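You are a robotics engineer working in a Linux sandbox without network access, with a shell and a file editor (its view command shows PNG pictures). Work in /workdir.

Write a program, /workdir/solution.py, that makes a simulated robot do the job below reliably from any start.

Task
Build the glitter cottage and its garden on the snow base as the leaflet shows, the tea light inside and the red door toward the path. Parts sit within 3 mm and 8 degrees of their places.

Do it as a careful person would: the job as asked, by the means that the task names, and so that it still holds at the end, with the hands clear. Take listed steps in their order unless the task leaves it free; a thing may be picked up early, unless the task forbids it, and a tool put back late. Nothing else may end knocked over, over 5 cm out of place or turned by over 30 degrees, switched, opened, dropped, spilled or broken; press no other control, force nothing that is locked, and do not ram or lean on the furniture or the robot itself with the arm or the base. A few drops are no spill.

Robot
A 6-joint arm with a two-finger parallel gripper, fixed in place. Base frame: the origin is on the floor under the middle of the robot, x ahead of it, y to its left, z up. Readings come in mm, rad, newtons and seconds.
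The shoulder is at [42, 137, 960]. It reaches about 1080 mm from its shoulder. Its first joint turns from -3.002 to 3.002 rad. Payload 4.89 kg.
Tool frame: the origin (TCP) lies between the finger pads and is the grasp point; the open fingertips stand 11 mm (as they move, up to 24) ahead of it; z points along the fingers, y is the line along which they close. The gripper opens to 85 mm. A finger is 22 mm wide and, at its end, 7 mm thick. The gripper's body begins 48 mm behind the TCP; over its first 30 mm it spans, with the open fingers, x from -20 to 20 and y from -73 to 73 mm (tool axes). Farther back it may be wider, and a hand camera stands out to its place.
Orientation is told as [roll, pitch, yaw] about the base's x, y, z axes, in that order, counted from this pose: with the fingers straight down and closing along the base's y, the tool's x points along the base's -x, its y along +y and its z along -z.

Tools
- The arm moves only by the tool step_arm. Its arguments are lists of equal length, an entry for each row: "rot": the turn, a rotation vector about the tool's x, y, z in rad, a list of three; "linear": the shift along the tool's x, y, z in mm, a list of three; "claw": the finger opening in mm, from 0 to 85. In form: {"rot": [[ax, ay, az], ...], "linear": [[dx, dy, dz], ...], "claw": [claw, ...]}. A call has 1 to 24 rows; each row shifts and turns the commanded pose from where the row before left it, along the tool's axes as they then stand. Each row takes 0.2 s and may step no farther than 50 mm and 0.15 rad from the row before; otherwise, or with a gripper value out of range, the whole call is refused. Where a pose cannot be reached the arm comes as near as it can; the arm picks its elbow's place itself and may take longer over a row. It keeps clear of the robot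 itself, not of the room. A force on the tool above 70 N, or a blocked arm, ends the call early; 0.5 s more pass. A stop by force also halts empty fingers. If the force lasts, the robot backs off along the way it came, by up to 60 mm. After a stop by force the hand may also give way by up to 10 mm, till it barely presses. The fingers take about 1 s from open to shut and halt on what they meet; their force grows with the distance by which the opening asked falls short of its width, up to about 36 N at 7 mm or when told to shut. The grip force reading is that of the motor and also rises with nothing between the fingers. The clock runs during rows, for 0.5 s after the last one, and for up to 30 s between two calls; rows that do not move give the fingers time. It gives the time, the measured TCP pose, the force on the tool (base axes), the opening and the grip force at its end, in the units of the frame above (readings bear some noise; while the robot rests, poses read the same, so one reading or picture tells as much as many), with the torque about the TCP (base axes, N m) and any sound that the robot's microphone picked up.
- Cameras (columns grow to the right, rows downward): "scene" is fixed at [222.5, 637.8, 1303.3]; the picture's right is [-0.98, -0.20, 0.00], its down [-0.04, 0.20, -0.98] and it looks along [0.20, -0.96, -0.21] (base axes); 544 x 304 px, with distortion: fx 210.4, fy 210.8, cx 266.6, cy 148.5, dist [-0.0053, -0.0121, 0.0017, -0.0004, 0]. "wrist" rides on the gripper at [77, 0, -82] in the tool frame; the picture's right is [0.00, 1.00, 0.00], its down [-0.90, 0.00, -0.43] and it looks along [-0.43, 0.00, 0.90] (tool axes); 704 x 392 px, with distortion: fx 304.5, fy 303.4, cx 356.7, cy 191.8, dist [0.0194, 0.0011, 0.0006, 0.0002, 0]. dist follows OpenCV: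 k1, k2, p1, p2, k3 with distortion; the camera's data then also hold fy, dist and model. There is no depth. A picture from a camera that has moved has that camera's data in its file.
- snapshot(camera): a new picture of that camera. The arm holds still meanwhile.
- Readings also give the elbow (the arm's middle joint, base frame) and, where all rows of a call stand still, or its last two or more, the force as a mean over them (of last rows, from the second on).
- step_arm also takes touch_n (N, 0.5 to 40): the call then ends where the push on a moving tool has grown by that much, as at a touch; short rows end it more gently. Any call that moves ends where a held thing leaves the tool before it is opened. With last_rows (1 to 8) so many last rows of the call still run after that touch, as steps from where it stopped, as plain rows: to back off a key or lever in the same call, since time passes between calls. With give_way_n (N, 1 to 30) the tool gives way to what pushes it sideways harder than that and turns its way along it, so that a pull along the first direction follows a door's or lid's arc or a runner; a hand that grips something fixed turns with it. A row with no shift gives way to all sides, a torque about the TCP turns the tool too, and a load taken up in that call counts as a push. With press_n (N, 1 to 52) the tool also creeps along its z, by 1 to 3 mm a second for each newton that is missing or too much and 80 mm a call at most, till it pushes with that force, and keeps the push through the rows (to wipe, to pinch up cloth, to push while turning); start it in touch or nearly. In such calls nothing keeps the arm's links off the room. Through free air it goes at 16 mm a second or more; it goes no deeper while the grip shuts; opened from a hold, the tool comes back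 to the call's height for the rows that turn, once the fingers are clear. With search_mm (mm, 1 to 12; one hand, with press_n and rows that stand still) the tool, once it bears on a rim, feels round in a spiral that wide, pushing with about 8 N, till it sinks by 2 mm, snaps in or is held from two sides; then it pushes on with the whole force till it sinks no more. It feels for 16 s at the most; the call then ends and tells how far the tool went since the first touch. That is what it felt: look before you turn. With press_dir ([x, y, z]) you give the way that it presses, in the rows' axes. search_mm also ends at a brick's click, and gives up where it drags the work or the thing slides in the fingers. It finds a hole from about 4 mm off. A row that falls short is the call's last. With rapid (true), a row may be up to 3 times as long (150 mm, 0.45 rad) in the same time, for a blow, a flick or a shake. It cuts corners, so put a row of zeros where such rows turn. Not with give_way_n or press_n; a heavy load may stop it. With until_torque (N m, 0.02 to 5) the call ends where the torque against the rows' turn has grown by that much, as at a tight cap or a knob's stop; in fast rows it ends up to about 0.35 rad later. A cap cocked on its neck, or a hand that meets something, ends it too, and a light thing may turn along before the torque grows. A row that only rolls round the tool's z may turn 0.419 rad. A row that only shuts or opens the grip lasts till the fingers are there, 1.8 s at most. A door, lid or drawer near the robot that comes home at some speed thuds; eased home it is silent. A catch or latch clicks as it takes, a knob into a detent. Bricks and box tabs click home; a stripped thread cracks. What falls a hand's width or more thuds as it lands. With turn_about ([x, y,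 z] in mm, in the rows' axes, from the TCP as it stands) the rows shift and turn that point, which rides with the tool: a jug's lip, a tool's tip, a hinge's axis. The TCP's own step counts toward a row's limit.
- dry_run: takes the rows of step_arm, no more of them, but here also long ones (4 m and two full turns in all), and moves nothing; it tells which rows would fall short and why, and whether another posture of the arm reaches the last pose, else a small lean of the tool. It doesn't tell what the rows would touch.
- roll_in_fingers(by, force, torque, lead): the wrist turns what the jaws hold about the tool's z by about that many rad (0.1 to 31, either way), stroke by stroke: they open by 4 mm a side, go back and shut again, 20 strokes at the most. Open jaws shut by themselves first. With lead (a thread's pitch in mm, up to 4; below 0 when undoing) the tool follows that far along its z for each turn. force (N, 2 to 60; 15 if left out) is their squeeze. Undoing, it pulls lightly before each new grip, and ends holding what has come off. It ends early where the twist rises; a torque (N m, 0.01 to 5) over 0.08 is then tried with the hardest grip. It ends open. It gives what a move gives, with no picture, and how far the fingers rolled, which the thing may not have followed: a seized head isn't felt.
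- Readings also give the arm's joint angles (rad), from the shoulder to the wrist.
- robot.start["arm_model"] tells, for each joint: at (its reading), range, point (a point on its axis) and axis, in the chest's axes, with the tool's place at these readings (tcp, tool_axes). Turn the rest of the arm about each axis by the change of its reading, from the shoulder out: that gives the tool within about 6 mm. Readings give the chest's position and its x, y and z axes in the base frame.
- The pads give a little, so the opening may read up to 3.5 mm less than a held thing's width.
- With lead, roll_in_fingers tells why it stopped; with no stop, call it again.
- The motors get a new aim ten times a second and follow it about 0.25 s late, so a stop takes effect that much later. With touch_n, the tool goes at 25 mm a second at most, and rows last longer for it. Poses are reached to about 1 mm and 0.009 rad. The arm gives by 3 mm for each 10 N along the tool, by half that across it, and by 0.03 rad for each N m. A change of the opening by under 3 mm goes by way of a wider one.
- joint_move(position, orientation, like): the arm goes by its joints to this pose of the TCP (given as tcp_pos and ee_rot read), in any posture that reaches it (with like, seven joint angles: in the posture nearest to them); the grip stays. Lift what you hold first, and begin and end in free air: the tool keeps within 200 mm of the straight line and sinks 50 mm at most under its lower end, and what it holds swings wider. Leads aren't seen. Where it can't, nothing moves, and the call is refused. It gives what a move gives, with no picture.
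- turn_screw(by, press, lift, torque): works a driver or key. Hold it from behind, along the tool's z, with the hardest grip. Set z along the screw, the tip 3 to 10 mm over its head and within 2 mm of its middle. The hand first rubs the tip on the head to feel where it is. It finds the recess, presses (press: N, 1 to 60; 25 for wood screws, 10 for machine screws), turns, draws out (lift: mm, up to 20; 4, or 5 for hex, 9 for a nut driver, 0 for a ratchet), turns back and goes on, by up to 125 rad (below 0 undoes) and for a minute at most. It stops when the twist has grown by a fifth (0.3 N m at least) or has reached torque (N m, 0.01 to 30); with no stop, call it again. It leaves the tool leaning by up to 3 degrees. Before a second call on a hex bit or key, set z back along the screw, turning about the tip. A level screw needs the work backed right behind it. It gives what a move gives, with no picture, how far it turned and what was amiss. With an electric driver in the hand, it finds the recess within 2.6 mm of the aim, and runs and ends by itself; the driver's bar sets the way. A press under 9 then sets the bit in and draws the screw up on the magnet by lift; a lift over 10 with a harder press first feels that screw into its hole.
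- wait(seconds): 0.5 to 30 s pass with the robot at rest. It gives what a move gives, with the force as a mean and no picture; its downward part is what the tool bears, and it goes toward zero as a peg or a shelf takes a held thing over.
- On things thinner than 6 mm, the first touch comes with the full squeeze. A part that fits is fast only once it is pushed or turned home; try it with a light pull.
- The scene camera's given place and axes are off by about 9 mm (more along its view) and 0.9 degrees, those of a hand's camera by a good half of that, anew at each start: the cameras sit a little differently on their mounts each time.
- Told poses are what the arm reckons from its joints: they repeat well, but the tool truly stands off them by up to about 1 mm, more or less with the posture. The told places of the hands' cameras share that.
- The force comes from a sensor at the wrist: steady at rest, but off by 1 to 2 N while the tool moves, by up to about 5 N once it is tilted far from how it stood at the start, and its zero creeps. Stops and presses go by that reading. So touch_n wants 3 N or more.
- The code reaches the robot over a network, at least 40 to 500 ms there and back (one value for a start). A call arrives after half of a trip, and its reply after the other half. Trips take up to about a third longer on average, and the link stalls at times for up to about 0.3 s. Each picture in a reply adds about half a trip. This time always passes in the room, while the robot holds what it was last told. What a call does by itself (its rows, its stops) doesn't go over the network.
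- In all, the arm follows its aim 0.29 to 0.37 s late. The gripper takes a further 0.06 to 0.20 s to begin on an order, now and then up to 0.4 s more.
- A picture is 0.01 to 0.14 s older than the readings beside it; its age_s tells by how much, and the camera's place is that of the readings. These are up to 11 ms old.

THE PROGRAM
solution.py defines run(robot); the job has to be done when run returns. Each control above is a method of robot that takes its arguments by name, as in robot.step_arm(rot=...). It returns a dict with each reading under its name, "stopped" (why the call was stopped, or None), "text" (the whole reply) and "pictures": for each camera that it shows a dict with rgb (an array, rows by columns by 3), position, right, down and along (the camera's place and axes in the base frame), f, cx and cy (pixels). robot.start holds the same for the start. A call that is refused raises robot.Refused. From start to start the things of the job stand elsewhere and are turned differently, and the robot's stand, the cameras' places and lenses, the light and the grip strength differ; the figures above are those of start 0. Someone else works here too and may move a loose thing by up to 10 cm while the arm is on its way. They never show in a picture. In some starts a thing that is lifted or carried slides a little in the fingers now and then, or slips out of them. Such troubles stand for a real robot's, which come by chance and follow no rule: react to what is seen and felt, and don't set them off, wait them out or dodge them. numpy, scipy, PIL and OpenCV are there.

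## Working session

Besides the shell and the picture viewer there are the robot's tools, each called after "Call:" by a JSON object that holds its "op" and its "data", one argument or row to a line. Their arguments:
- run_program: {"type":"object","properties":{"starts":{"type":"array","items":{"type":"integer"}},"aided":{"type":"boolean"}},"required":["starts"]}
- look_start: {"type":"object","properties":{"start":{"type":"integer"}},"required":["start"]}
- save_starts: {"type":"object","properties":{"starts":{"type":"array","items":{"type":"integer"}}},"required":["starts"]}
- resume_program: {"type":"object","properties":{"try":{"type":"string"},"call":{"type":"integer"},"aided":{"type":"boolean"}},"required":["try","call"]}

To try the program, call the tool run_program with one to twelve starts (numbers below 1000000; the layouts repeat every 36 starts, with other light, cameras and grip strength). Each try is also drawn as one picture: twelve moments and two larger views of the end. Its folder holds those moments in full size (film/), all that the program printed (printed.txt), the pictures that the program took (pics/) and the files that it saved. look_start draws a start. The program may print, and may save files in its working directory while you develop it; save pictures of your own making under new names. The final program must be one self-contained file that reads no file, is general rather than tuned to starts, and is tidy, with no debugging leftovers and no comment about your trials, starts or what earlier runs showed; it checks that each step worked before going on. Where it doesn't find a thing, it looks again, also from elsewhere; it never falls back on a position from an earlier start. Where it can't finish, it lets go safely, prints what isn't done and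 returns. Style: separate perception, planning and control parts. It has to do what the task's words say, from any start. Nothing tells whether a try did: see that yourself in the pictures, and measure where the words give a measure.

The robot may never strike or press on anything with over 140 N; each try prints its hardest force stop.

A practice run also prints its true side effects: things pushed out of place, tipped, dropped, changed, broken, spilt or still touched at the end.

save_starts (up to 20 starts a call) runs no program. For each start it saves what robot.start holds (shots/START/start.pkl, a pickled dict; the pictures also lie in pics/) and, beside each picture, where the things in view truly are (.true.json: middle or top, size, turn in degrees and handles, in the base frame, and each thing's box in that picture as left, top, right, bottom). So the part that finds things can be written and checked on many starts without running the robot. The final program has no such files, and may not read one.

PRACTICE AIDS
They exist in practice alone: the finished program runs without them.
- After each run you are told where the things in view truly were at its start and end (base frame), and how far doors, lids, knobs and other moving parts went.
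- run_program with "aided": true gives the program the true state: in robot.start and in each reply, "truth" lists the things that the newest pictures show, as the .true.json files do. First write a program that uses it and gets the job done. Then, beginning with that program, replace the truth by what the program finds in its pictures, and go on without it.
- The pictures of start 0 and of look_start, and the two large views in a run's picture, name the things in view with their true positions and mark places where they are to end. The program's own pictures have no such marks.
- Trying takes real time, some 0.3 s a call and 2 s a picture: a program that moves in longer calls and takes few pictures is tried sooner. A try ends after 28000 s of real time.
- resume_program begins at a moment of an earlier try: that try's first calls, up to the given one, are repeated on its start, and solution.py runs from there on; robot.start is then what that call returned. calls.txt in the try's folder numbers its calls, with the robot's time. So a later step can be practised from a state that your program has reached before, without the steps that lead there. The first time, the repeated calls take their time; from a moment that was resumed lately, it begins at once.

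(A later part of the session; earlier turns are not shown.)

View /workdir/view/a.png

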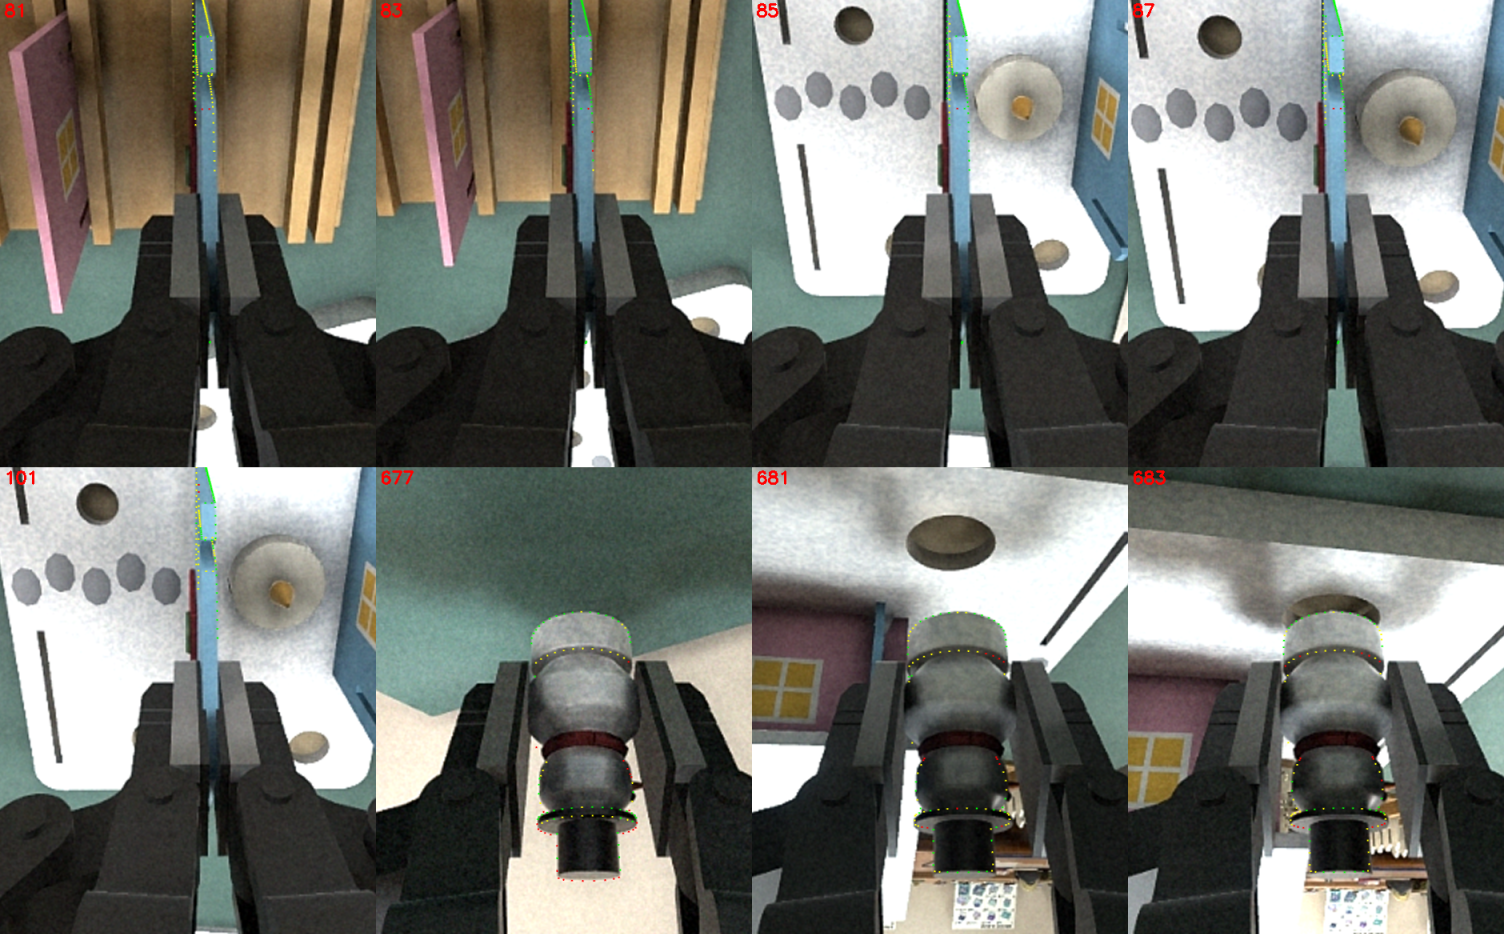

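```bash
cd /workdir; ls src dev | head -150 | tr '\n' ' '; echo; wc -l src/*
```

```text
dev: b0.log b1.log ba0.py brief.py build.sh calls.py col0.py common.py e.py ed.py eg.py events.py exp_scene.py exp_survey.py falls0.pkl falls1.pkl fine.py fine2.py g0.log g1.log gen.py gids.txt lay.py leaf.py lib0.py lib1.py meas.py meas2.py nose.py noses.pkl nt.sh ortho.py phys.py pics.py poses.pkl r0.log r0.pkl r1.log r1.pkl reach.py rec.py rec_more.py replay.py restate.py rs.py scenes.pkl scn.py shapefit.py sheet.py sim.py snap.py src_017 src_018 src_019 src_020 src_022 src_draft1 st.py t1.py t10.py t11.py t12.py t13.py t2.py t20.py t21.py t22.py t23.py t24.py t3.py t30.py t31.py t32.py t33.py t34.py t35.py t36.py t37.py t38.py t4.py t40.py t41.py t42.py t43.py t44.py t45.py t46.py t47.py t48.py t49.py t5.py t50.py t51.py t52.py t53.py t54.py t55.py t56.py t57.py t58.py t59.py t6.py t60.py t61.py t62.py t63.py t64.py t65.py t66.py t67.py t68.py t69.py t7.py t70.py t71.py t72.py t73.py t74.py t75.py t76.py t77.py t78.py t79.py t8.py t80.py t81.py t82.py t83.py t9.py tk.py wrap.py x0.log x1.log  src: 00_head.py 10_kit.py 20_view.py 25_fit.py 30_table.py 35_search.py 37_hunt.py 40_scene.py 50_kin.py 55_plan.py 60_task.py 70_arm.py 75_cell.py 78_hands.py 
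   158 src/00_head.py
   426 src/10_kit.py
   118 src/20_view.py
   229 src/25_fit.py
    72 src/30_table.py
   126 src/35_search.py
   138 src/37_hunt.py
   470 src/40_scene.py
    70 src/50_kin.py
   168 src/55_plan.py
   378 src/60_task.py
   103 src/70_arm.py
   193 src/75_cell.py
   261 src/78_hands.py
   181 src/80_job.py
  3091 total
```

```bash
cd /workdir; cat src/78_hands.py
```

```text
class Handling:
    """Picks parts up, puts them down, and slides the base and the rack; each checked by sight and by feel."""

    # Where to aim, beside the place that the pictures give, when a part has met the rim of its seat.
    # Along a slot, aims count away from the end that has touched; the roof's count from the gables' tips.
    SLOT_AIMS = ((0, 0), (0.3, 0), (0.9, 0), (0.3, 0.4), (0.3, -0.4), (1.5, 0), (-0.6, 0), (2.1, 0), (0.6, 0.8), (0.6, -0.8))
    ROOF_AIMS = tuple((0, along) for along in (0, 0, 1.6, -1.6, 3.2, -3.2))
    GROOVE_AIMS = tuple((0, across) for across in (0, 0.6, -0.6, 1.2, -1.2, 1.8, -1.8, 2.4, -2.4))
    HOLE_AIMS = ((0, 0), (0, 0)) + tuple(0.6 * heading(angle)[:2] for angle in turns(6)[[0, 3, 1, 4, 2, 5]])
    HOVER = 4.5

    def __init__(self, cell):
        self.cell, self.arm, self.scene = cell, cell.arm, cell.scene
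        self.wary = False

    def confirm_surroundings(self, view):
        """Something unexpected in view is worth a new survey, but not twice in a row."""
        self.wary = not self.wary and self.scene.changed(view)
        if self.wary:
            raise Surprise("something on the table has moved")

    def confirm_held(self, view, clean):
        cell = self.cell
        if not cell.grasp.measure(view, self.scene.things(cell.held), clean) and not cell.grasp.jammed:
            cell.grasp.jammed = True
            raise Trouble(f"the {cell.held.name} does not sit in the hand as it should")
        cell.expect()

    def reach_down(self, hand, grip, rise):
        """From above a pose of the hand, lines the open fingers up and goes down to it by feel."""
        arm, way = self.arm, way_up(hand)
        middle, closing = apply(inverse(grip.pose), grip.middle), unit(hand[:2, 1])
        self.cell.expect(arm.correct(shifted(hand, way * rise)))
        rise = (arm.pose - hand)[2, 3] / way[2]
        arm.settle(middle, apply(hand, middle) + way * rise,
                   np.array([np.array([-closing[1], closing[0]]) / 0.8, closing / 0.4]))
        tips = [apply(hand, fingers_shape(round(opening)).corners) for opening in (arm.claw, grip.width)]
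        gap, shut_gap = ((corners[:, 2] - self.scene.floor(corners)).min() / way[2] for corners in tips)
        if not -1 < shut_gap < 3.5:
            return self.cell.expect(arm.shift(-way * rise, 8, touch_n=6))
        self.cell.expect(arm.shift(-way * (rise - 3), 8, touch_n=6))
        arm.shift(-way * (3 + gap + 3), 0.6, touch_n=3)
        touched = arm.touched
        note("  floor", gap, (arm.pose - hand)[2, 3], touched, arm.force)  #DBG
        self.cell.expect(arm.shift(way * (gap if touched else gap + 3), 3, rest=2))

    def close_on(self, grip):
        """Shuts the fingers: hard on faces, and on a plate's edges only as hard as it takes to hold it."""
        self.arm.grip(grip.width - (3.5 if grip.edgewise else 9))
        if grip.edgewise and self.arm.reply["finger_force"] < 8:
            self.arm.grip(self.arm.claw - 3.1)

    def withdraw(self, rise):
        """Goes up and clear, as far as the arm gets."""
        self.arm.aim = self.arm.pose
        self.arm.shift(way_up(self.arm.pose) * rise, 8)

    def pick(self, part, grip):
        cell, arm, holder = self.cell, self.arm, part.holder
        lift = max(22, part.seat.depth + 8 if part.seat else 0)
        rise = overhead(part.solid, part.rest, grip)
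        arm.claw = grip.ajar
        part.tried_grips.append(grip)
        cell.travel(shifted(part.rest @ grip.pose, rise * way_up(part.rest @ grip.pose)))
        views = [cell.look()]
        for thing in filter(None, (holder, part)):
            cell.confirm(thing, views)
        self.confirm_surroundings(views[0])
        if part.groove is not None:
            arm.claw = max(grip.ajar, 2 * abs(apply(inverse(part.rest), part.corners)[:, 1]).max() + 8)
        try:
            self.reach_down(part.rest @ grip.pose, grip, rise)
            views.append(cell.look())
            cell.confirm(part, views, 2)
            self.close_on(grip)
            note("  gripped", arm.opening, arm.reply["finger_force"], arm.force, off(part.rest @ grip.pose, arm.pose))  #DBG
            tolerance = 0.4 if grip.edgewise and len(part.tried_grips) < 4 else 4
            if not arm.holding or abs(arm.opening - grip.width) > tolerance:
                raise Trouble(f"the fingers did not close on the {part.name}")
        except Trouble:
            arm.grip(max(grip.ajar, arm.opening))
            self.withdraw(rise)
            raise
        cell.grasp, part.holder, part.seat = Grasp(part, grip, arm.pose), None, None
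        cell.grasp.measure(cell.look(), self.scene.things(part), clean=True, lifted=False)
        cell.expect(arm.shift(UP * lift, 5))
        view = cell.look()
        seen = cell.grasp.measure(view, self.scene.things(part), clean=True)
        if not (seen and cell.grasp.firm) or holder and not self.scene.refit(holder, [view], 3):
            arm.shift(UP * -lift, 2, touch_n=5)
            self.let_go(grip.ajar, rise + lift)
            self.scene.lose(part)
            raise Surprise(f"the {part.name} did not come up as it should")
        part.tried_grips.clear()

    def let_go(self, opening, rise):
        self.cell.grasp = None
        self.arm.grip(opening)
        self.withdraw(rise)

    def set_down(self):
        """Lowers the held part right where it is till it bears on something, and lets go."""
        self.lower(self.arm.pose[2, 3] - self.scene.table.height, 4)
        self.let_go(self.cell.grasp.grip.ajar, 80)

    def put(self, place, goal):
        """Takes the held part to a goal, which is given in the frame of the place's holder if it has one."""
        cell, arm, grasp, part, holder = self.cell, self.arm, self.cell.grasp, self.cell.held, place.holder

        def target():
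            return holder.pose @ goal if holder else goal

        cell.travel(raised(target(), place.depth + 30) @ inverse(grasp.pose))
        view = cell.look()
        if holder:
            cell.confirm(holder, [view])
        self.confirm_held(view, clean=True)
        self.confirm_surroundings(view)
        opening = max(grasp.grip.ajar - 4, min(grasp.grip.width + 8, WIDE_OPEN))
        hand = target() @ inverse(grasp.pose)
        if place.seat and not grasp.firm or not cell.motion.passable([hand], cell.motion.bodies(opening), self.scene.things(part), 0):
            raise Trouble(f"the {part.name} has slid too far in the fingers")
        try:
            if holder:
                self.insert(place, target)
            else:
                cell.expect(arm.correct(raised(hand, 22), 10))
                self.lower(22 if grasp.grip.edgewise else 40, 3)
        except Trouble:
            self.withdraw(place.depth + 30)
            raise
        part.pose, part.holder, part.seat = (tipped(part.solid, target()) if place.after else target()), holder, place.seat
        self.let_go(opening, max(place.depth + 30, overhead(part.solid, target(), grasp.grip)))
        view = cell.look()
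        if holder:
            cell.confirm(holder, [view], 3)
        cell.confirm(part, [view], 4 if holder else 8)
        note("  seated", off(target(), part.pose))  #DBG
        if place.seat and part.kind is SIDE_WALL:
            self.scene.measure_sway(view)

    def lower(self, distance, force):
        """Lowers the held part by this distance, or till it bears on something; tells whether it does."""
        self.cell.expect(self.arm.shift(UP * -distance, 1.2, touch_n=force, rest=3), touch_is_fine=True)
        return self.arm.touched

    def line_up(self, place, target, aim):
        """Brings the held part just over its guides, by the pictures of both."""
        cell, arm, grasp, kind = self.cell, self.arm, self.cell.grasp, self.cell.held.kind
        for reach in (2, 1.5):
            view = cell.look()
            cell.confirm(place.holder, [view], reach)
            self.confirm_held(view, clean=False)
            if kind is ROOF:
                self.scene.measure_sway(view)
            axes = (place.holder.pose @ place.seat.pose if place.seat else place.holder.pose)[:2, :2].T
            goal = shifted(target(), np.r_[(aim + [0, self.scene.sway * (kind is ROOF)]) @ axes, 0])
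            hand = raised(goal, place.depth + self.HOVER) @ inverse(grasp.pose)
            distance, angle = gap_between(hand, arm.pose)
            if angle > 0.012 or distance > 2.5:
                cell.expect(arm.correct(hand, 10))
            heights = apply(goal, kind.solid.corners)[:, 2]
            foot = kind.solid.corners[heights < heights.min() + 0.5].mean(0)
            tolerance = (1, 0.2) if not place.seat else (0.3, 0.1) if kind.flat else (0.5, 0.5) if kind is ROOF else (0.18, 0.18)
            if not arm.settle(apply(grasp.pose, foot), apply(goal, foot), axes / np.array(tolerance)[:, None]):
                break
        cell.expect()

    def square_gables(self, goal):
        """Moves the roof to and fro by the play of its ribs, which stand the gables upright, and then to the middle."""
        for along in (2, -2, 0):
            hand = goal @ frame((0, along, 8)) @ inverse(self.cell.grasp.pose)
            self.cell.expect(self.arm.correct(hand, 2, touch_n=5, rest=2), touch_is_fine=True)
            note("  square", (inverse(goal) @ self.arm.pose @ self.cell.grasp.pose)[:3, 3], self.arm.force)  #DBG

    def insert(self, place, target):
        """Lowers the held part into its guides; where it meets their rim, it lifts and aims again."""
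        cell, arm, grasp, kind = self.cell, self.arm, self.cell.grasp, self.cell.held.kind

        def height():
            return (arm.pose @ grasp.pose - target())[2, 3]

        def hover(beside=0 * UP):
            return shifted(target(), beside + UP * (place.depth + self.HOVER)) @ inverse(grasp.pose)

        if not place.seat:
            cell.expect(arm.correct(raised(hover(5.5 * place.holder.pose[:3, 1]), 22), 10))
            if self.lower(22 + self.HOVER + 5, 2.5):
                note("  rail", height() - place.depth)  #DBG
                grasp.shift_by(arm.pose[2, :3] * (place.depth - height() - 0.5))
            cell.expect(arm.shift(UP * (place.depth + self.HOVER - height()), 2))
        cell.expect(arm.correct(hover(), 5, touch_n=5), touch_is_fine=True)
        aims = (self.GROOVE_AIMS if not place.seat else self.SLOT_AIMS if kind.flat
                else self.ROOF_AIMS if kind is ROOF else self.HOLE_AIMS)
        touched_end = 0
        for aim in np.array(() if arm.touched else aims):
            self.line_up(place, target, aim * [-touched_end or 1, 1])
            cell.expect(arm.follow([], rest=2))
            free_force, free_torque = arm.force, arm.torque
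            self.lower(height() - place.depth + 2.5, 12 if place.seat else 3)
            force = arm.force - free_force
            note("  entry", aim, height(), force, touched_end)  #DBG
            if force[2] < 2.5:
                if kind is ROOF:
                    self.square_gables(target())
                self.lower(height() + 2, 6 if place.seat else 3)
                note("  down", height(), arm.force - free_force)  #DBG
                if height() < np.clip(place.depth - 3, 2.5, 7):
                    return
            elif kind.flat and place.seat and not touched_end:
                torque = arm.torque - free_torque + np.cross((arm.pose - target())[:3, 3], force)
                touched_end = np.sign(np.cross(UP, torque) @ (place.holder.pose @ place.seat.pose)[:3, 0])
            note("  JAM")  #DBG
            cell.expect(arm.shift(UP * (max(place.depth - height(), 0) + self.HOVER + 0.5), 2))
        grasp.jammed = True
        raise Trouble(f"the {cell.held.name} does not go into its place")

    def transfer(self, transfer):
        place = transfer.place
        goal = inverse(place.holder.pose) @ transfer.goal if place.holder else transfer.goal
        if not self.cell.grasp:
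            self.pick(transfer.part, transfer.grip)
        self.put(place, goal)

    def push(self, push):
        """Pushes a part along; where it ends is left to the next survey."""
        cell, arm, part = self.cell, self.arm, push.part
        arm.claw = 0.0
        cell.travel(raised(part.pose @ push.grip.pose, 50))
        cell.confirm(part, [cell.look()])
        try:
            self.reach_down(part.pose @ push.grip.pose, push.grip, 50)
            start = arm.pose
            arm.shift(push.shift + 5 * unit(push.shift), 5, touch_n=5)
            note("  pushed", arm.touched, (arm.pose - start)[:3, 3], arm.force)  #DBG
            part.pose = shifted(part.pose, (arm.pose - start)[:3, 3])
            arm.shift(-3 * unit(push.shift))
        finally:
            self.scene.lose(part)
            self.withdraw(50)

    def slide(self, slide):
        cell, arm, thing, grip = self.cell, self.arm, slide.thing, slide.grip
        arm.claw = grip.ajar
        cell.travel(raised(thing.pose @ grip.pose, 50))
        view = cell.look()
        cell.confirm(thing, [view])
        self.confirm_surroundings(view)
        try:
            self.reach_down(thing.pose @ grip.pose, grip, 50)
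            self.close_on(grip)
            note("  slide grip", arm.opening, arm.reply["finger_force"], arm.force)  #DBG
            hold = inverse(thing.pose) @ arm.aim
            cell.expect(arm.follow([pose @ hold for pose in line_of_poses(thing.pose, slide.goal, 4, 0.025)], touch_n=15))
            note("  slid", arm.opening, arm.reply["finger_force"], arm.force)  #DBG
            self.scene.move(thing, slide.goal)
        finally:
            self.let_go(grip.ajar, 50)
        cell.confirm(thing, [cell.look()], 8)
```

```bash
cd /workdir; cat src/40_scene.py
```

```text
# =============================================================================
# Perception: what is where
# =============================================================================

# How far a thing may be off its known pose: along and around the axes of a pivot.
ROUND_ON_TABLE = (4, 4, 0.4, 0.002, 0.002, 0.001)
FLAT_ON_TABLE = (4, 4, 0.4, 0.002, 0.002, 0.05)
IN_GROOVE = (4, 1.2, 0.4, 0.03, 0.003, 0.015)
IN_SEAT = (0.5, 0.5, 3, 0.03, 0.03, 0.01)
ON_GABLES = (2, 2, 2, 0.03, 0.03, 0.04)
FALLEN = (4, 4, 0.1, 0.003, 0.003, 0.05)
IN_SLOT = (0.4, 0.2, 0.3, 0.03, 0.003, 0.005)
SHOVED = (2, 2, 0.5, 0.002, 0.002, 0.02)


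@dataclass(eq=False)
class Part(Thing):
    """A part of the kit. It is loose, stands in the rack or the base (its holder), or is held."""
    kind: Kind = None
    holder: Thing = None
    seat: Seat = None
    nose_seen: bool = False
    tried_grips: list = field(default_factory=list)     # since it was last lifted

    @property
    def standing(self):
        """Whether it is the right way up, and in a groove or slot if it needs one."""
        return lean_of(self.pose) < 0.2 and (self.holder is not None or not self.kind.flat)

    def forget(self):
        self.pose, self.holder, self.seat, self.nose_seen = None, None, None, False

    @property
    def home(self):
        """Whether it sits all the way down in a seat."""
        if not self.seat:
            return False
        offset = apply(inverse(self.holder.pose @ self.seat.pose), self.centre) - self.solid.centre
        return norm(offset[:2]) < 2.8 and offset[2] < (4.2 if self.kind.round else 2.8)

    @property
    def faceless(self):
        """Whether it has a front that has not been seen yet."""
        return self.kind is SNOWMAN and not self.nose_seen

    @property
    def groove(self):
        """The frame of the floor of the rack's groove under it; None if it is not in the rack."""
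        if self.holder is None or self.seat:
            return None
        x, y, _ = apply(inverse(self.holder.pose), self.centre)
        return self.holder.pose @ frame((x, min(GROOVES, key=lambda groove: abs(groove - y)), RACK_FLOOR))

    @property
    def rest(self):
        """The pose at which it is gripped: a plate that leans in a groove comes square between the pads."""
        groove = self.groove
        if groove is None:
            return self.pose
        local = inverse(groove) @ self.pose
        local = frame(rotation=swing(local[:3, 1], [0, np.sign(local[1, 1]), 0])) @ local
        return groove @ shifted(local, [0, -local[1, 3], 0])

    @property
    def play(self):
        """How far it may be off its pose, and the pivot for that."""
        if self.seat:
            return ON_GABLES if self.kind is ROOF else IN_SEAT, self.pose
        if self.holder is not None:
            return IN_GROOVE, self.groove
        if self.standing:
            return ROUND_ON_TABLE if self.kind.round else FLAT_ON_TABLE, self.pose
        return FALLEN, frame(self.centre)


class Grasp:
    """A part in the hand, and how it sits there by the pictures taken since it last slid."""

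    SLIDING = (3, 0.6, 3, 0.01, 0.03, 0.01)

    def __init__(self, part, grip, hand):
        self.part, self.grip = part, grip
        self.pivot = frame(apply(inverse(grip.pose), grip.middle))
        self.first = self.anchor = self.offset_of(inverse(hand) @ part.rest) * [1, 0, 1, 0, 1, 0]
        self.readings = []
        self.jammed = False

    def pose_at(self, offset):
        return self.pivot @ nudge(offset) @ inverse(self.grip.pose @ self.pivot)

    def offset_of(self, pose):
        return as_six(inverse(self.pivot) @ pose @ self.grip.pose @ self.pivot)

    @property
    def offset(self):
        return np.median(self.readings, axis=0) if self.readings else self.anchor

    @property
    def pose(self):
        """The part's pose in the tool frame."""
        return self.pose_at(self.offset)

    @property
    def actual(self):
        """The grip as it is, rather than as it was meant."""
        return replace(self.grip, pose=inverse(self.pose), middle=apply(inverse(self.pose), self.pivot[:3, 3]))

    @property
    def firm(self):
        """Whether the part has slid too little to need a new grip."""
        slide = self.anchor - self.first
        return norm(slide[:3]) < 7.5 and abs(slide[4]) < 0.15

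    def shift_by(self, shift):
        """Notes that the part sits elsewhere by this shift, in the tool frame."""
        self.anchor, self.readings = self.offset + np.r_[shift, 0, 0, 0], []

    def fitted(self, view, others, offset, spread, reach):
        """Fits the part from this offset; the fit's pose is in the tool frame."""
        result = fit(self.part.at(view.hand @ self.pose_at(offset)), [view], others, spread, reach, view.hand @ self.pivot)
        return replace(result, pose=inverse(view.hand) @ result.pose)

    def slide_seen(self, view, others):
        """The pose to which the view shows the part to have slid, or None."""
        if self.part.kind.flat and not self.grip.edgewise:
            pivot = self.actual.middle * [1, 0, 1]
            slide, gain = slide_of_plate(view, self.part.at(view.hand @ self.pose), pivot)
            note("  rim", slide[::2], gain)  #DBG
            return self.pose @ frame(pivot) @ nudge(slide) @ frame(-pivot) if gain > 3.5 else None
        kept = self.fitted(view, others, self.offset, np.array(self.grip.play) / 2, 1)
        down, spread = np.r_[-view.hand[2, :3] * [1, 0, 1], 0, 0, 0], np.maximum(self.SLIDING, self.grip.play)
        slid = max((self.fitted(view, others, self.offset + drop * down, spread, 5)
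                    for drop in ((0,) if kept.support > 0.6 else (0, 6, 12))), key=lambda result: result.proof)
        moved = norm(apply(slid.pose, self.part.solid.corners) - apply(self.pose, self.part.solid.corners)).max()
        note("  kept", kept.support, kept.amount, "slid", slid.support, slid.proof - kept.proof, moved)  #DBG
        return slid.pose if moved > 1.5 and slid.proof > max(kept.proof, 0) + 10 and slid.support > kept.support + 0.12 else None

    def measure(self, view, others, clean, lifted=True):
        """Takes in a view, which counts for the pose only if it is clean or shows a slide.

        Tells whether the part is in the hand as it is thought to be, as far as the view shows.
        """
        slid = self.slide_seen(view, others) if lifted and not self.part.kind.bristly else None
        if slid is not None:
            self.anchor, self.readings = self.offset_of(slid), []
            note("  SLID", (self.anchor - self.first) * [1, 1, 1, 1e3, 1e3, 1e3])  #DBG
        result = self.fitted(view, others, self.anchor, self.grip.play, 2)
        note("  held", self.offset_of(result.pose) * [1, 1, 1, 1e3, 1e3, 1e3], result.support, result.amount)  #DBG
        if clean or not self.readings:
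            self.readings.append(self.offset_of(result.pose))
        return result.support > 0.25 or result.amount < 20


class Scene:
    """The table and all that is on it, as last seen."""

    def __init__(self):
        self.table = None
        self.base = Thing("snow base", base_shape())
        self.rack = Thing("rack", rack_shape())
        self.leaflet = Thing("leaflet", leaflet_shape())
        self.parts = [Part(seat.kind.name, seat.kind.solid, kind=seat.kind) for seat in LEAFLET_ORDER]
        self.doubted = {}       # for the kinds of part that have been missed: where
        self.sway = 0.0         # how far the gables' tips lean along the ridge

    def things(self, *but):
        return [thing for thing in [self.base, self.rack, self.leaflet] + self.parts
                if thing.pose is not None and thing not in but]

    def doubt(self, part):
        self.doubted[part.kind] = part.centre
        part.holder = part.seat = None

    def lose(self, part):
        self.doubt(part)
        part.forget()

    def in_doubt(self, part):
        """Whether a part is missing, or lies loose near where one of its kind was missed."""
        return part.pose is None or not part.holder and norm((part.centre - self.doubted.get(part.kind, np.inf))[:2]) < 150

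    def riders(self, holder):
        return [part for part in self.parts if part.holder is holder]

    def is_filled(self, seat):
        return any(part.seat is seat and part.home for part in self.parts)

    def on_base(self, part):
        return (abs(apply(inverse(self.base.pose) @ part.pose, part.solid.probes)[:, :2]) < self.base.solid.high[:2] - 4).all(1).any()

    def move(self, thing, pose):
        """Notes a thing's new pose; what stands on it goes along."""
        for part in self.riders(thing):
            part.pose = pose @ inverse(thing.pose) @ part.pose
        thing.pose = pose

    def assembly(self, thing, pose):
        """A thing and its riders as they would stand with the thing at this pose."""
        return [thing.at(pose)] + [part.at(pose @ inverse(thing.pose) @ part.pose) for part in self.riders(thing)]

    def fit_at(self, thing, pose, views, spread, reach, pivot=None):
        """Fits a thing from a guessed pose, with its riders along."""
        others = self.things(thing, *self.riders(thing)) + self.assembly(thing, pose)[1:]
        return fit(thing.at(pose), views, others, spread, reach, pivot)

    def refit(self, thing, views, reach=6.0):
        """Brings a thing's pose up to date if the views show it near there, and tells whether they do.

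        The rack, which its plates may hide, also passes where too little of it is in view.
        """
        if isinstance(thing, Part):
            (spread, pivot), least = thing.play, 0.3 if thing.seat or thing.kind.bristly else 0.45
        else:
            spread, pivot, least = SHOVED, None, 0.6 if thing is self.base and reach > 3 else 0.45
        result = self.fit_at(thing, thing.pose, views, spread, reach, pivot)
        note("  refit", thing.name, off(thing.pose, result.pose), result.support, result.amount)  #DBG
        if result.support > least:
            self.move(thing, result.pose)
        return result.support > least or thing is self.rack and result.amount < 60

    def measure_sway(self, view):
        """Notes how far the gables lean in their slots, if the view shows enough of them."""
        gables = [part for part in self.riders(self.base) if part.kind in (DOOR_GABLE, WINDOW_GABLE)]
        fits = [fit(gable, [view], self.things(), IN_SLOT, 3) for gable in gables]
        sways = [(apply(inverse(self.base.pose) @ result.pose, UP * gable.solid.high[2]) - gable.seat.pose[:3, 3])[1]
                 for gable, result in zip(gables, fits)]
        weights = [max(result.proof, 0) for result in fits]
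        note("  sway", np.array(sways), np.array(weights))  #DBG
        if sum(weights) > 20:
            self.sway = np.average(sways, weights=weights)

    def align(self, pose, views):
        """If the views show the base near this pose, notes that and shifts each by the little that it is off."""
        fits = [self.fit_at(self.base, pose, [view], (2, 2, 0.5, 0.002, 0.002, 0.004), 5) for view in views]
        note("base", [round(float(f.support), 2) for f in fits], pose[:3, 3])  #DBG
        if np.average([result.support for result in fits], weights=[result.amount + 1 for result in fits]) < 0.68:
            return False
        self.move(self.base, pose)
        for view, result in zip(views, fits):
            if result.support > 0.6:
                view.hand = pose @ inverse(result.pose) @ view.hand
        return True

    def find_base(self, search, rise=0.5):
        base, views = self.base, search.views
        for guess in itertools.islice(search.candidates(self.assembly(base, frame(UP * BASE_HEIGHT)), turns(72), 300), 2):
            fits = [self.fit_at(base, guess @ upright(0, 0, BASE_HEIGHT, yaw), views, (10, 10, rise, 0.002, 0.002, 0.1), 10)
                    for yaw in turns(2)]
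            if self.align(max(fits, key=lambda result: result.support).pose, views):
                return True
        return False

    def base_in(self, view):
        """Where one view shows the bare base, even if the camera's told place is well off."""
        guesses = Search([view], self.table).candidates([self.base.at(frame(UP * BASE_HEIGHT))], [yaw_of(self.base.pose)], 300)
        poses = [self.base.pose] + [raised(guess, BASE_HEIGHT) for guess in itertools.islice(guesses, 1)]
        fits = [fit(self.base.at(pose), [view], [], (10, 10, 10, 0.02, 0.02, 0.05), 14) for pose in poses]
        return max(fits, key=lambda result: result.support).pose

    def find_leaflet(self, search):
        yaws = self.table.yaw + np.linspace(-0.6, 0.6, 25)
        for guess in itertools.islice(search.candidates([self.leaflet.at(np.eye(4))], yaws), 1):
            fits = [self.fit_at(self.leaflet, guess @ frame((0, slip, 0)), search.views, (8, 8, 1, 0.002, 0.004, 0.05), 12)
                    for slip in range(-36, 37, 12)]
            self.leaflet.pose = max(fits, key=lambda result: result.support).pose
            note("leaflet", self.leaflet.pose[:3, 3], agreement(self.leaflet, search.views, self.things()))  #DBG
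            return agreement(self.leaflet, search.views, self.things())[0] > 0.2
        return False

    def find_rack(self, search):
        """The rack's rails look alike, so of its likely places the one counts that also explains its plates."""
        rack, views = self.rack, search.views
        yaws = turns(36, np.pi) + self.table.yaw - np.pi
        guess = next(search.candidates([rack.at(np.eye(4))], yaws), None)
        if guess is None:
            return False
        plates = [part for part in self.parts if part.kind.flat and part.pose is None]
        starts = [guess @ frame((0, slip, 0)) for slip in range(-24, 25, 8)] + [rack.pose] * (rack.pose is not None)
        fits = [fit(rack.at(start), views[:3], self.things(rack), FLAT_ON_TABLE, 6) for start in starts]
        tried, best = [], (0.5, rack.pose, None)
        for result in sorted(fits, key=lambda result: -result.support):
            if len(tried) < 3 and all(gap_between(result.pose, pose)[0] > 3 for pose in tried):
                tried.append(result.pose)
                rack.pose = result.pose
                merit = self.find_plates(views)
                result = fit(rack, views[:3], self.things(), FLAT_ON_TABLE, 2)
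                note("rack", result.pose[:2, 3], result.support, merit)  #DBG
                if result.support + merit > best[0]:
                    best = result.support + merit, result.pose, [part.pose for part in plates]
                for part in plates:
                    part.pose = part.holder = None
        rack.pose = best[1]
        for part, pose in zip(plates, best[2] or ()):
            part.pose, part.holder = pose, None if pose is None else rack
        return best[2] is not None

    def find_plates(self, views):
        """Tells which plate stands in which groove of the rack; gives the sum of their supports."""
        total = 0.0
        for groove in GROOVES:
            place = self.rack.pose @ frame((0, groove, RACK_FLOOR))
            missing = {part.kind: part for part in self.parts if part.kind.flat and part.pose is None}
            guesses = [(part, place @ upright(0, 0, 0, yaw))
                       for part in missing.values() for yaw in turns(2 // part.kind.alike)]
            merits = [np.prod(agreement(part.at(pose), views, self.things()))
                      + 4 * np.prod(agreement(part.at(pose), views, self.things(), ["red", "pane"]))
                      for part, pose in guesses]
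            if guesses and max(merits) > 0:
                part, pose = guesses[np.argmax(merits)]
                result = self.fit_at(part, pose, views, IN_GROOVE, 5)
                if result.support > 0.45:
                    part.pose, part.holder = result.pose, self.rack
                    total += result.support
        return total

    def find_loose(self, part, search):
        best, floor = None, 0.75
        for guess in itertools.islice(search.candidates([part.at(np.eye(4))], [0] if part.kind.round else turns(24, np.pi)), 4):
            result = self.fit_at(part, guess, search.views, ROUND_ON_TABLE if part.kind.round else FLAT_ON_TABLE, 5)
            match, area = agreement(part.at(result.pose), search.views, self.things())
            merit = result.support + min(match, 0.3)
            note("  loose", part.name, result.pose[:2, 3], result.support, match, area)  #DBG
            if merit > floor and match > 0.05 and area > 100:
                best, floor = result.pose, merit
            if floor > 1.05:
                break
        part.pose = best

    def verify(self, part, views, close=False):
        """Forgets a part unless the views show it where it was, or show too little to tell. Close views also measure it."""
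        result = fit(part, views, self.things(), part.play[0], 2.5, part.play[1])
        match, shift = agreement(part, views, self.things())[0], norm(part.at(result.pose).centre - part.centre)
        note("  shows", part.name, result.support, result.amount, match, off(part.pose, result.pose))  #DBG
        if result.amount > 40 and (result.support + min(match, 0.3) < 0.6 or shift > 6):
            self.lose(part)
        elif close and result.amount > 100:
            part.pose = result.pose

    def find_all(self, views, held=None):
        """Finds the large things and the standing parts afresh. Tells whether the large things were all there."""
        for part in self.parts:
            if part is not held and part.pose is not None and not part.seat and (part.standing or part.kind in self.doubted):
                part.forget()
        if not self.find_base(Search(views, self.table)):
            return False
        for part in self.parts[::-1]:
            if part is not held and part.pose is not None and not part.seat:
                self.verify(part, views)
        search = Search(views, self.table)
        search.explain(self.things(self.rack, self.leaflet, held))
        for thing, find in ((self.leaflet, self.find_leaflet), (self.rack, self.find_rack)):
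            if not find(search):
                return False
            search.explain([thing] + self.riders(thing))
        for kind in (ROOF, TEA_LIGHT, SNOWMAN, CREAM_TREE, GREEN_TREE, LANTERN):
            for part in self.parts:
                if part.kind is kind and part.pose is None:
                    self.find_loose(part, search)
                    search.explain([part] if part.pose is not None else [])
        self.table.learn_walls(self.rack, [thing for thing in self.things(self.leaflet, held) if lean_of(thing.pose) < 0.2])
        return True

    def free_seats(self, kind):
        return [seat for seat in LEAFLET_ORDER if seat.kind is kind and all(part.seat is not seat for part in self.parts)]

    def seats_near(self, kind, point):
        """The poses of the free seats near a point."""
        poses = [self.base.pose @ seat.pose for seat in self.free_seats(kind)]
        return [pose for pose in poses if norm((pose[:3, 3] - point)[:2]) < 110]

    def likely_places(self, part, views):
        """Points at which a missing part may lie: by the views, and by where it was missed."""
        missed = self.doubted.get(part.kind)
        seeds = list(itertools.islice(self.hunt(part, views).seeds(missed), 3))
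        if missed is not None and self.table.margin(missed) > 0:
            below = np.r_[missed[:2], self.floor(missed[None])[0] + 15]
            seeds[1:1] = [below] + [apply(pose, part.solid.centre) for pose in self.seats_near(part.kind, missed)]
        return [seed for index, seed in enumerate(seeds) if all(norm((seed - other)[:2]) > 40 for other in seeds[:index])]

    def find_fallen(self, part, target, views):
        """Looks for a part, any way up, in close views of a point. Tells whether it is there."""
        hunt = self.hunt(part, views)
        seeds = [target] + [seed for seed in itertools.islice(hunt.seeds(target), 1) if 15 < norm(seed - target) < 130]
        pose, rating = max((hunt.best(seed, self.seats_near(part.kind, seed)) for seed in seeds), key=lambda rated: rated[1])
        note("  fallen", part.name, part.at(pose).centre, np.degrees(lean_of(pose)), rating)  #DBG
        if rating > 0.6:
            part.pose = pose
            self.find_support(part)
            self.table.learn_walls(self.rack, [part])
        return rating > 0.6

    def find_support(self, part):
        """Works out whether a part has come to rest in a seat, in a groove or on the level, and poses it so."""
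        kind, centre = part.kind, part.centre
        for seat, yaw in itertools.product(self.free_seats(kind), turns(kind.alike)):
            seated = part.at(spun(self.base.pose @ seat.pose, yaw))
            if norm((seated.centre - centre)[:2]) < 5 and gap_between(seated.pose, part.pose)[1] < 0.15 and not part.faceless:
                part.holder, part.seat = self.base, seat
                return
        rotation, local = part.pose[:3, :3], apply(inverse(self.rack.pose), part.corners)
        foot = local[local[:, 2].argmin()]
        if (kind.flat and abs(rotation[:, 1] @ self.rack.pose[:3, 1]) > 0.99 and foot[2] < RACK_FLOOR + 4
                and abs(foot[0]) < 75 and min(abs(foot[1] - groove) for groove in GROOVES) < 4):
            part.holder = self.rack
            return
        axis = rotation[:, 1 if kind.flat else 2]
        if abs(axis[2]) > np.cos(0.05 if kind.flat else 0.12):
            rotation = swing(axis * np.sign(axis[2]), UP) @ rotation
        elif kind.round:
            rotation = rotation @ turn(UP * wrap(np.arctan2(rotation[2, 1], rotation[2, 0]), 2 * np.pi / kind.sides))
        part.pose = frame(centre - rotation @ kind.solid.centre, rotation)
        self.bed(part, 3)

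    def bed(self, part, tolerance):
        """Poses a part that is about as high as its floor right on it."""
        probes = apply(part.pose, part.solid.probes)
        clearance = (probes[:, 2] - self.floor(probes)).min()
        if abs(clearance) < tolerance:
            part.pose = raised(part.pose, -clearance)

    def floor(self, points):
        """The height of the table, the base or the rack's floor under points."""
        heights = np.full(points.shape[:-1], self.table.height)
        for thing, top in ((self.base, 0), (self.rack, RACK_FLOOR)):
            local = apply(inverse(thing.pose), points)
            inside = (abs(local[..., :2]) < thing.solid.high[:2] - 2).all(-1)
            heights[inside] = (points[..., 2] - local[..., 2] + top)[inside]
        return heights

    def hunt(self, part, views):
        return Hunt(part, views, self.things(part), self.table, self.floor)

    def changed(self, view):
        """Whether, near the hand, the view shows something on the bare table, or bare table in a thing's stead."""
        prospect = Prospect(view, self.things(), self.table)
        points, bare = prospect.points, prospect.colours == "table"
        covered = ~bare & (prospect.colours != "shade")
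        green = likeness(prospect.coarse(view.tones), "table")
        odd = np.where(bare, (ndimage.distance_transform_edt(bare) * prospect.cell > 10) & (green < 0.1),
                       (ndimage.distance_transform_edt(covered) * prospect.cell > 7) & (green > 0.6))
        odd &= (norm((points - view.hand[:3, 3])[..., :2]) < 140) & (self.table.margin(points) > 25) & ~prospect.unknown
        odd = ndimage.binary_opening(odd & (prospect.coarse(view.fingers(12)) == 0), np.ones((2, 2)))
        note("  odd", (prospect.cell[odd] ** 2).sum())  #DBG
        return (prospect.cell[odd] ** 2).sum() > 150

    def face_signs(self, snowman, view):
        """For each of 120 turns of the snowman: how well a view shows its orange nose and its two dark eyes there."""
        def ring(radius, height):
            points = apply(snowman.pose, [radius * heading(yaw - np.pi / 2) + UP * height for yaw in turns(120)])
            pixels, clear = in_sight(view, points)
            depth, _, colour = cast(self.things(), view.eye, unit(points - view.eye))
            clear &= (depth > norm(points - view.eye)) | (colour == "carrot")
            return view.read(view.tones, pixels[None])[0].T, clear & ~np.isin(colour, ("wood", "amber", "straw", "socket", "pane"))

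        nose = np.mean([clear * (np.clip(np.minimum(yellow, 0.3 - green), 0.05, 0.5) - 0.17)
                        for (green, yellow, _), clear in (ring(radius, 37) for radius in (11.5, 12.5, 13.5))], axis=0)
        (_, _, light), clear = ring(10.1, 40.2)
        darker = np.minimum(np.roll(light, 4), np.roll(light, -4)) - light
        spots = (np.clip(darker, 0, 0.5) - 0.12) * ndimage.minimum_filter1d(clear, 13, mode="wrap")
        return ndimage.gaussian_filter1d(nose + (np.roll(spots, 6) + np.roll(spots, -6)) / 2, 1, mode="wrap")

    def find_nose(self, snowman, views):
        """Turns the snowman's pose to where the views show its face, else to its hidden side. Tells how sure that is."""
        yaws, score = turns(120), sum(self.face_signs(snowman, view) for view in views)
        best = np.argmax(score + 0.05 * ndimage.gaussian_filter1d(score, 10, mode="wrap"))
        snowman.pose = spun(snowman.pose, yaws[best])
        note("nose", np.degrees(yaw_of(snowman.pose)), score[best], score[abs(wrap(yaws - yaws[best])) > 0.3].max())  #DBG
        return score[best] - max(0, score[abs(wrap(yaws - yaws[best])) > 0.3].max())
```

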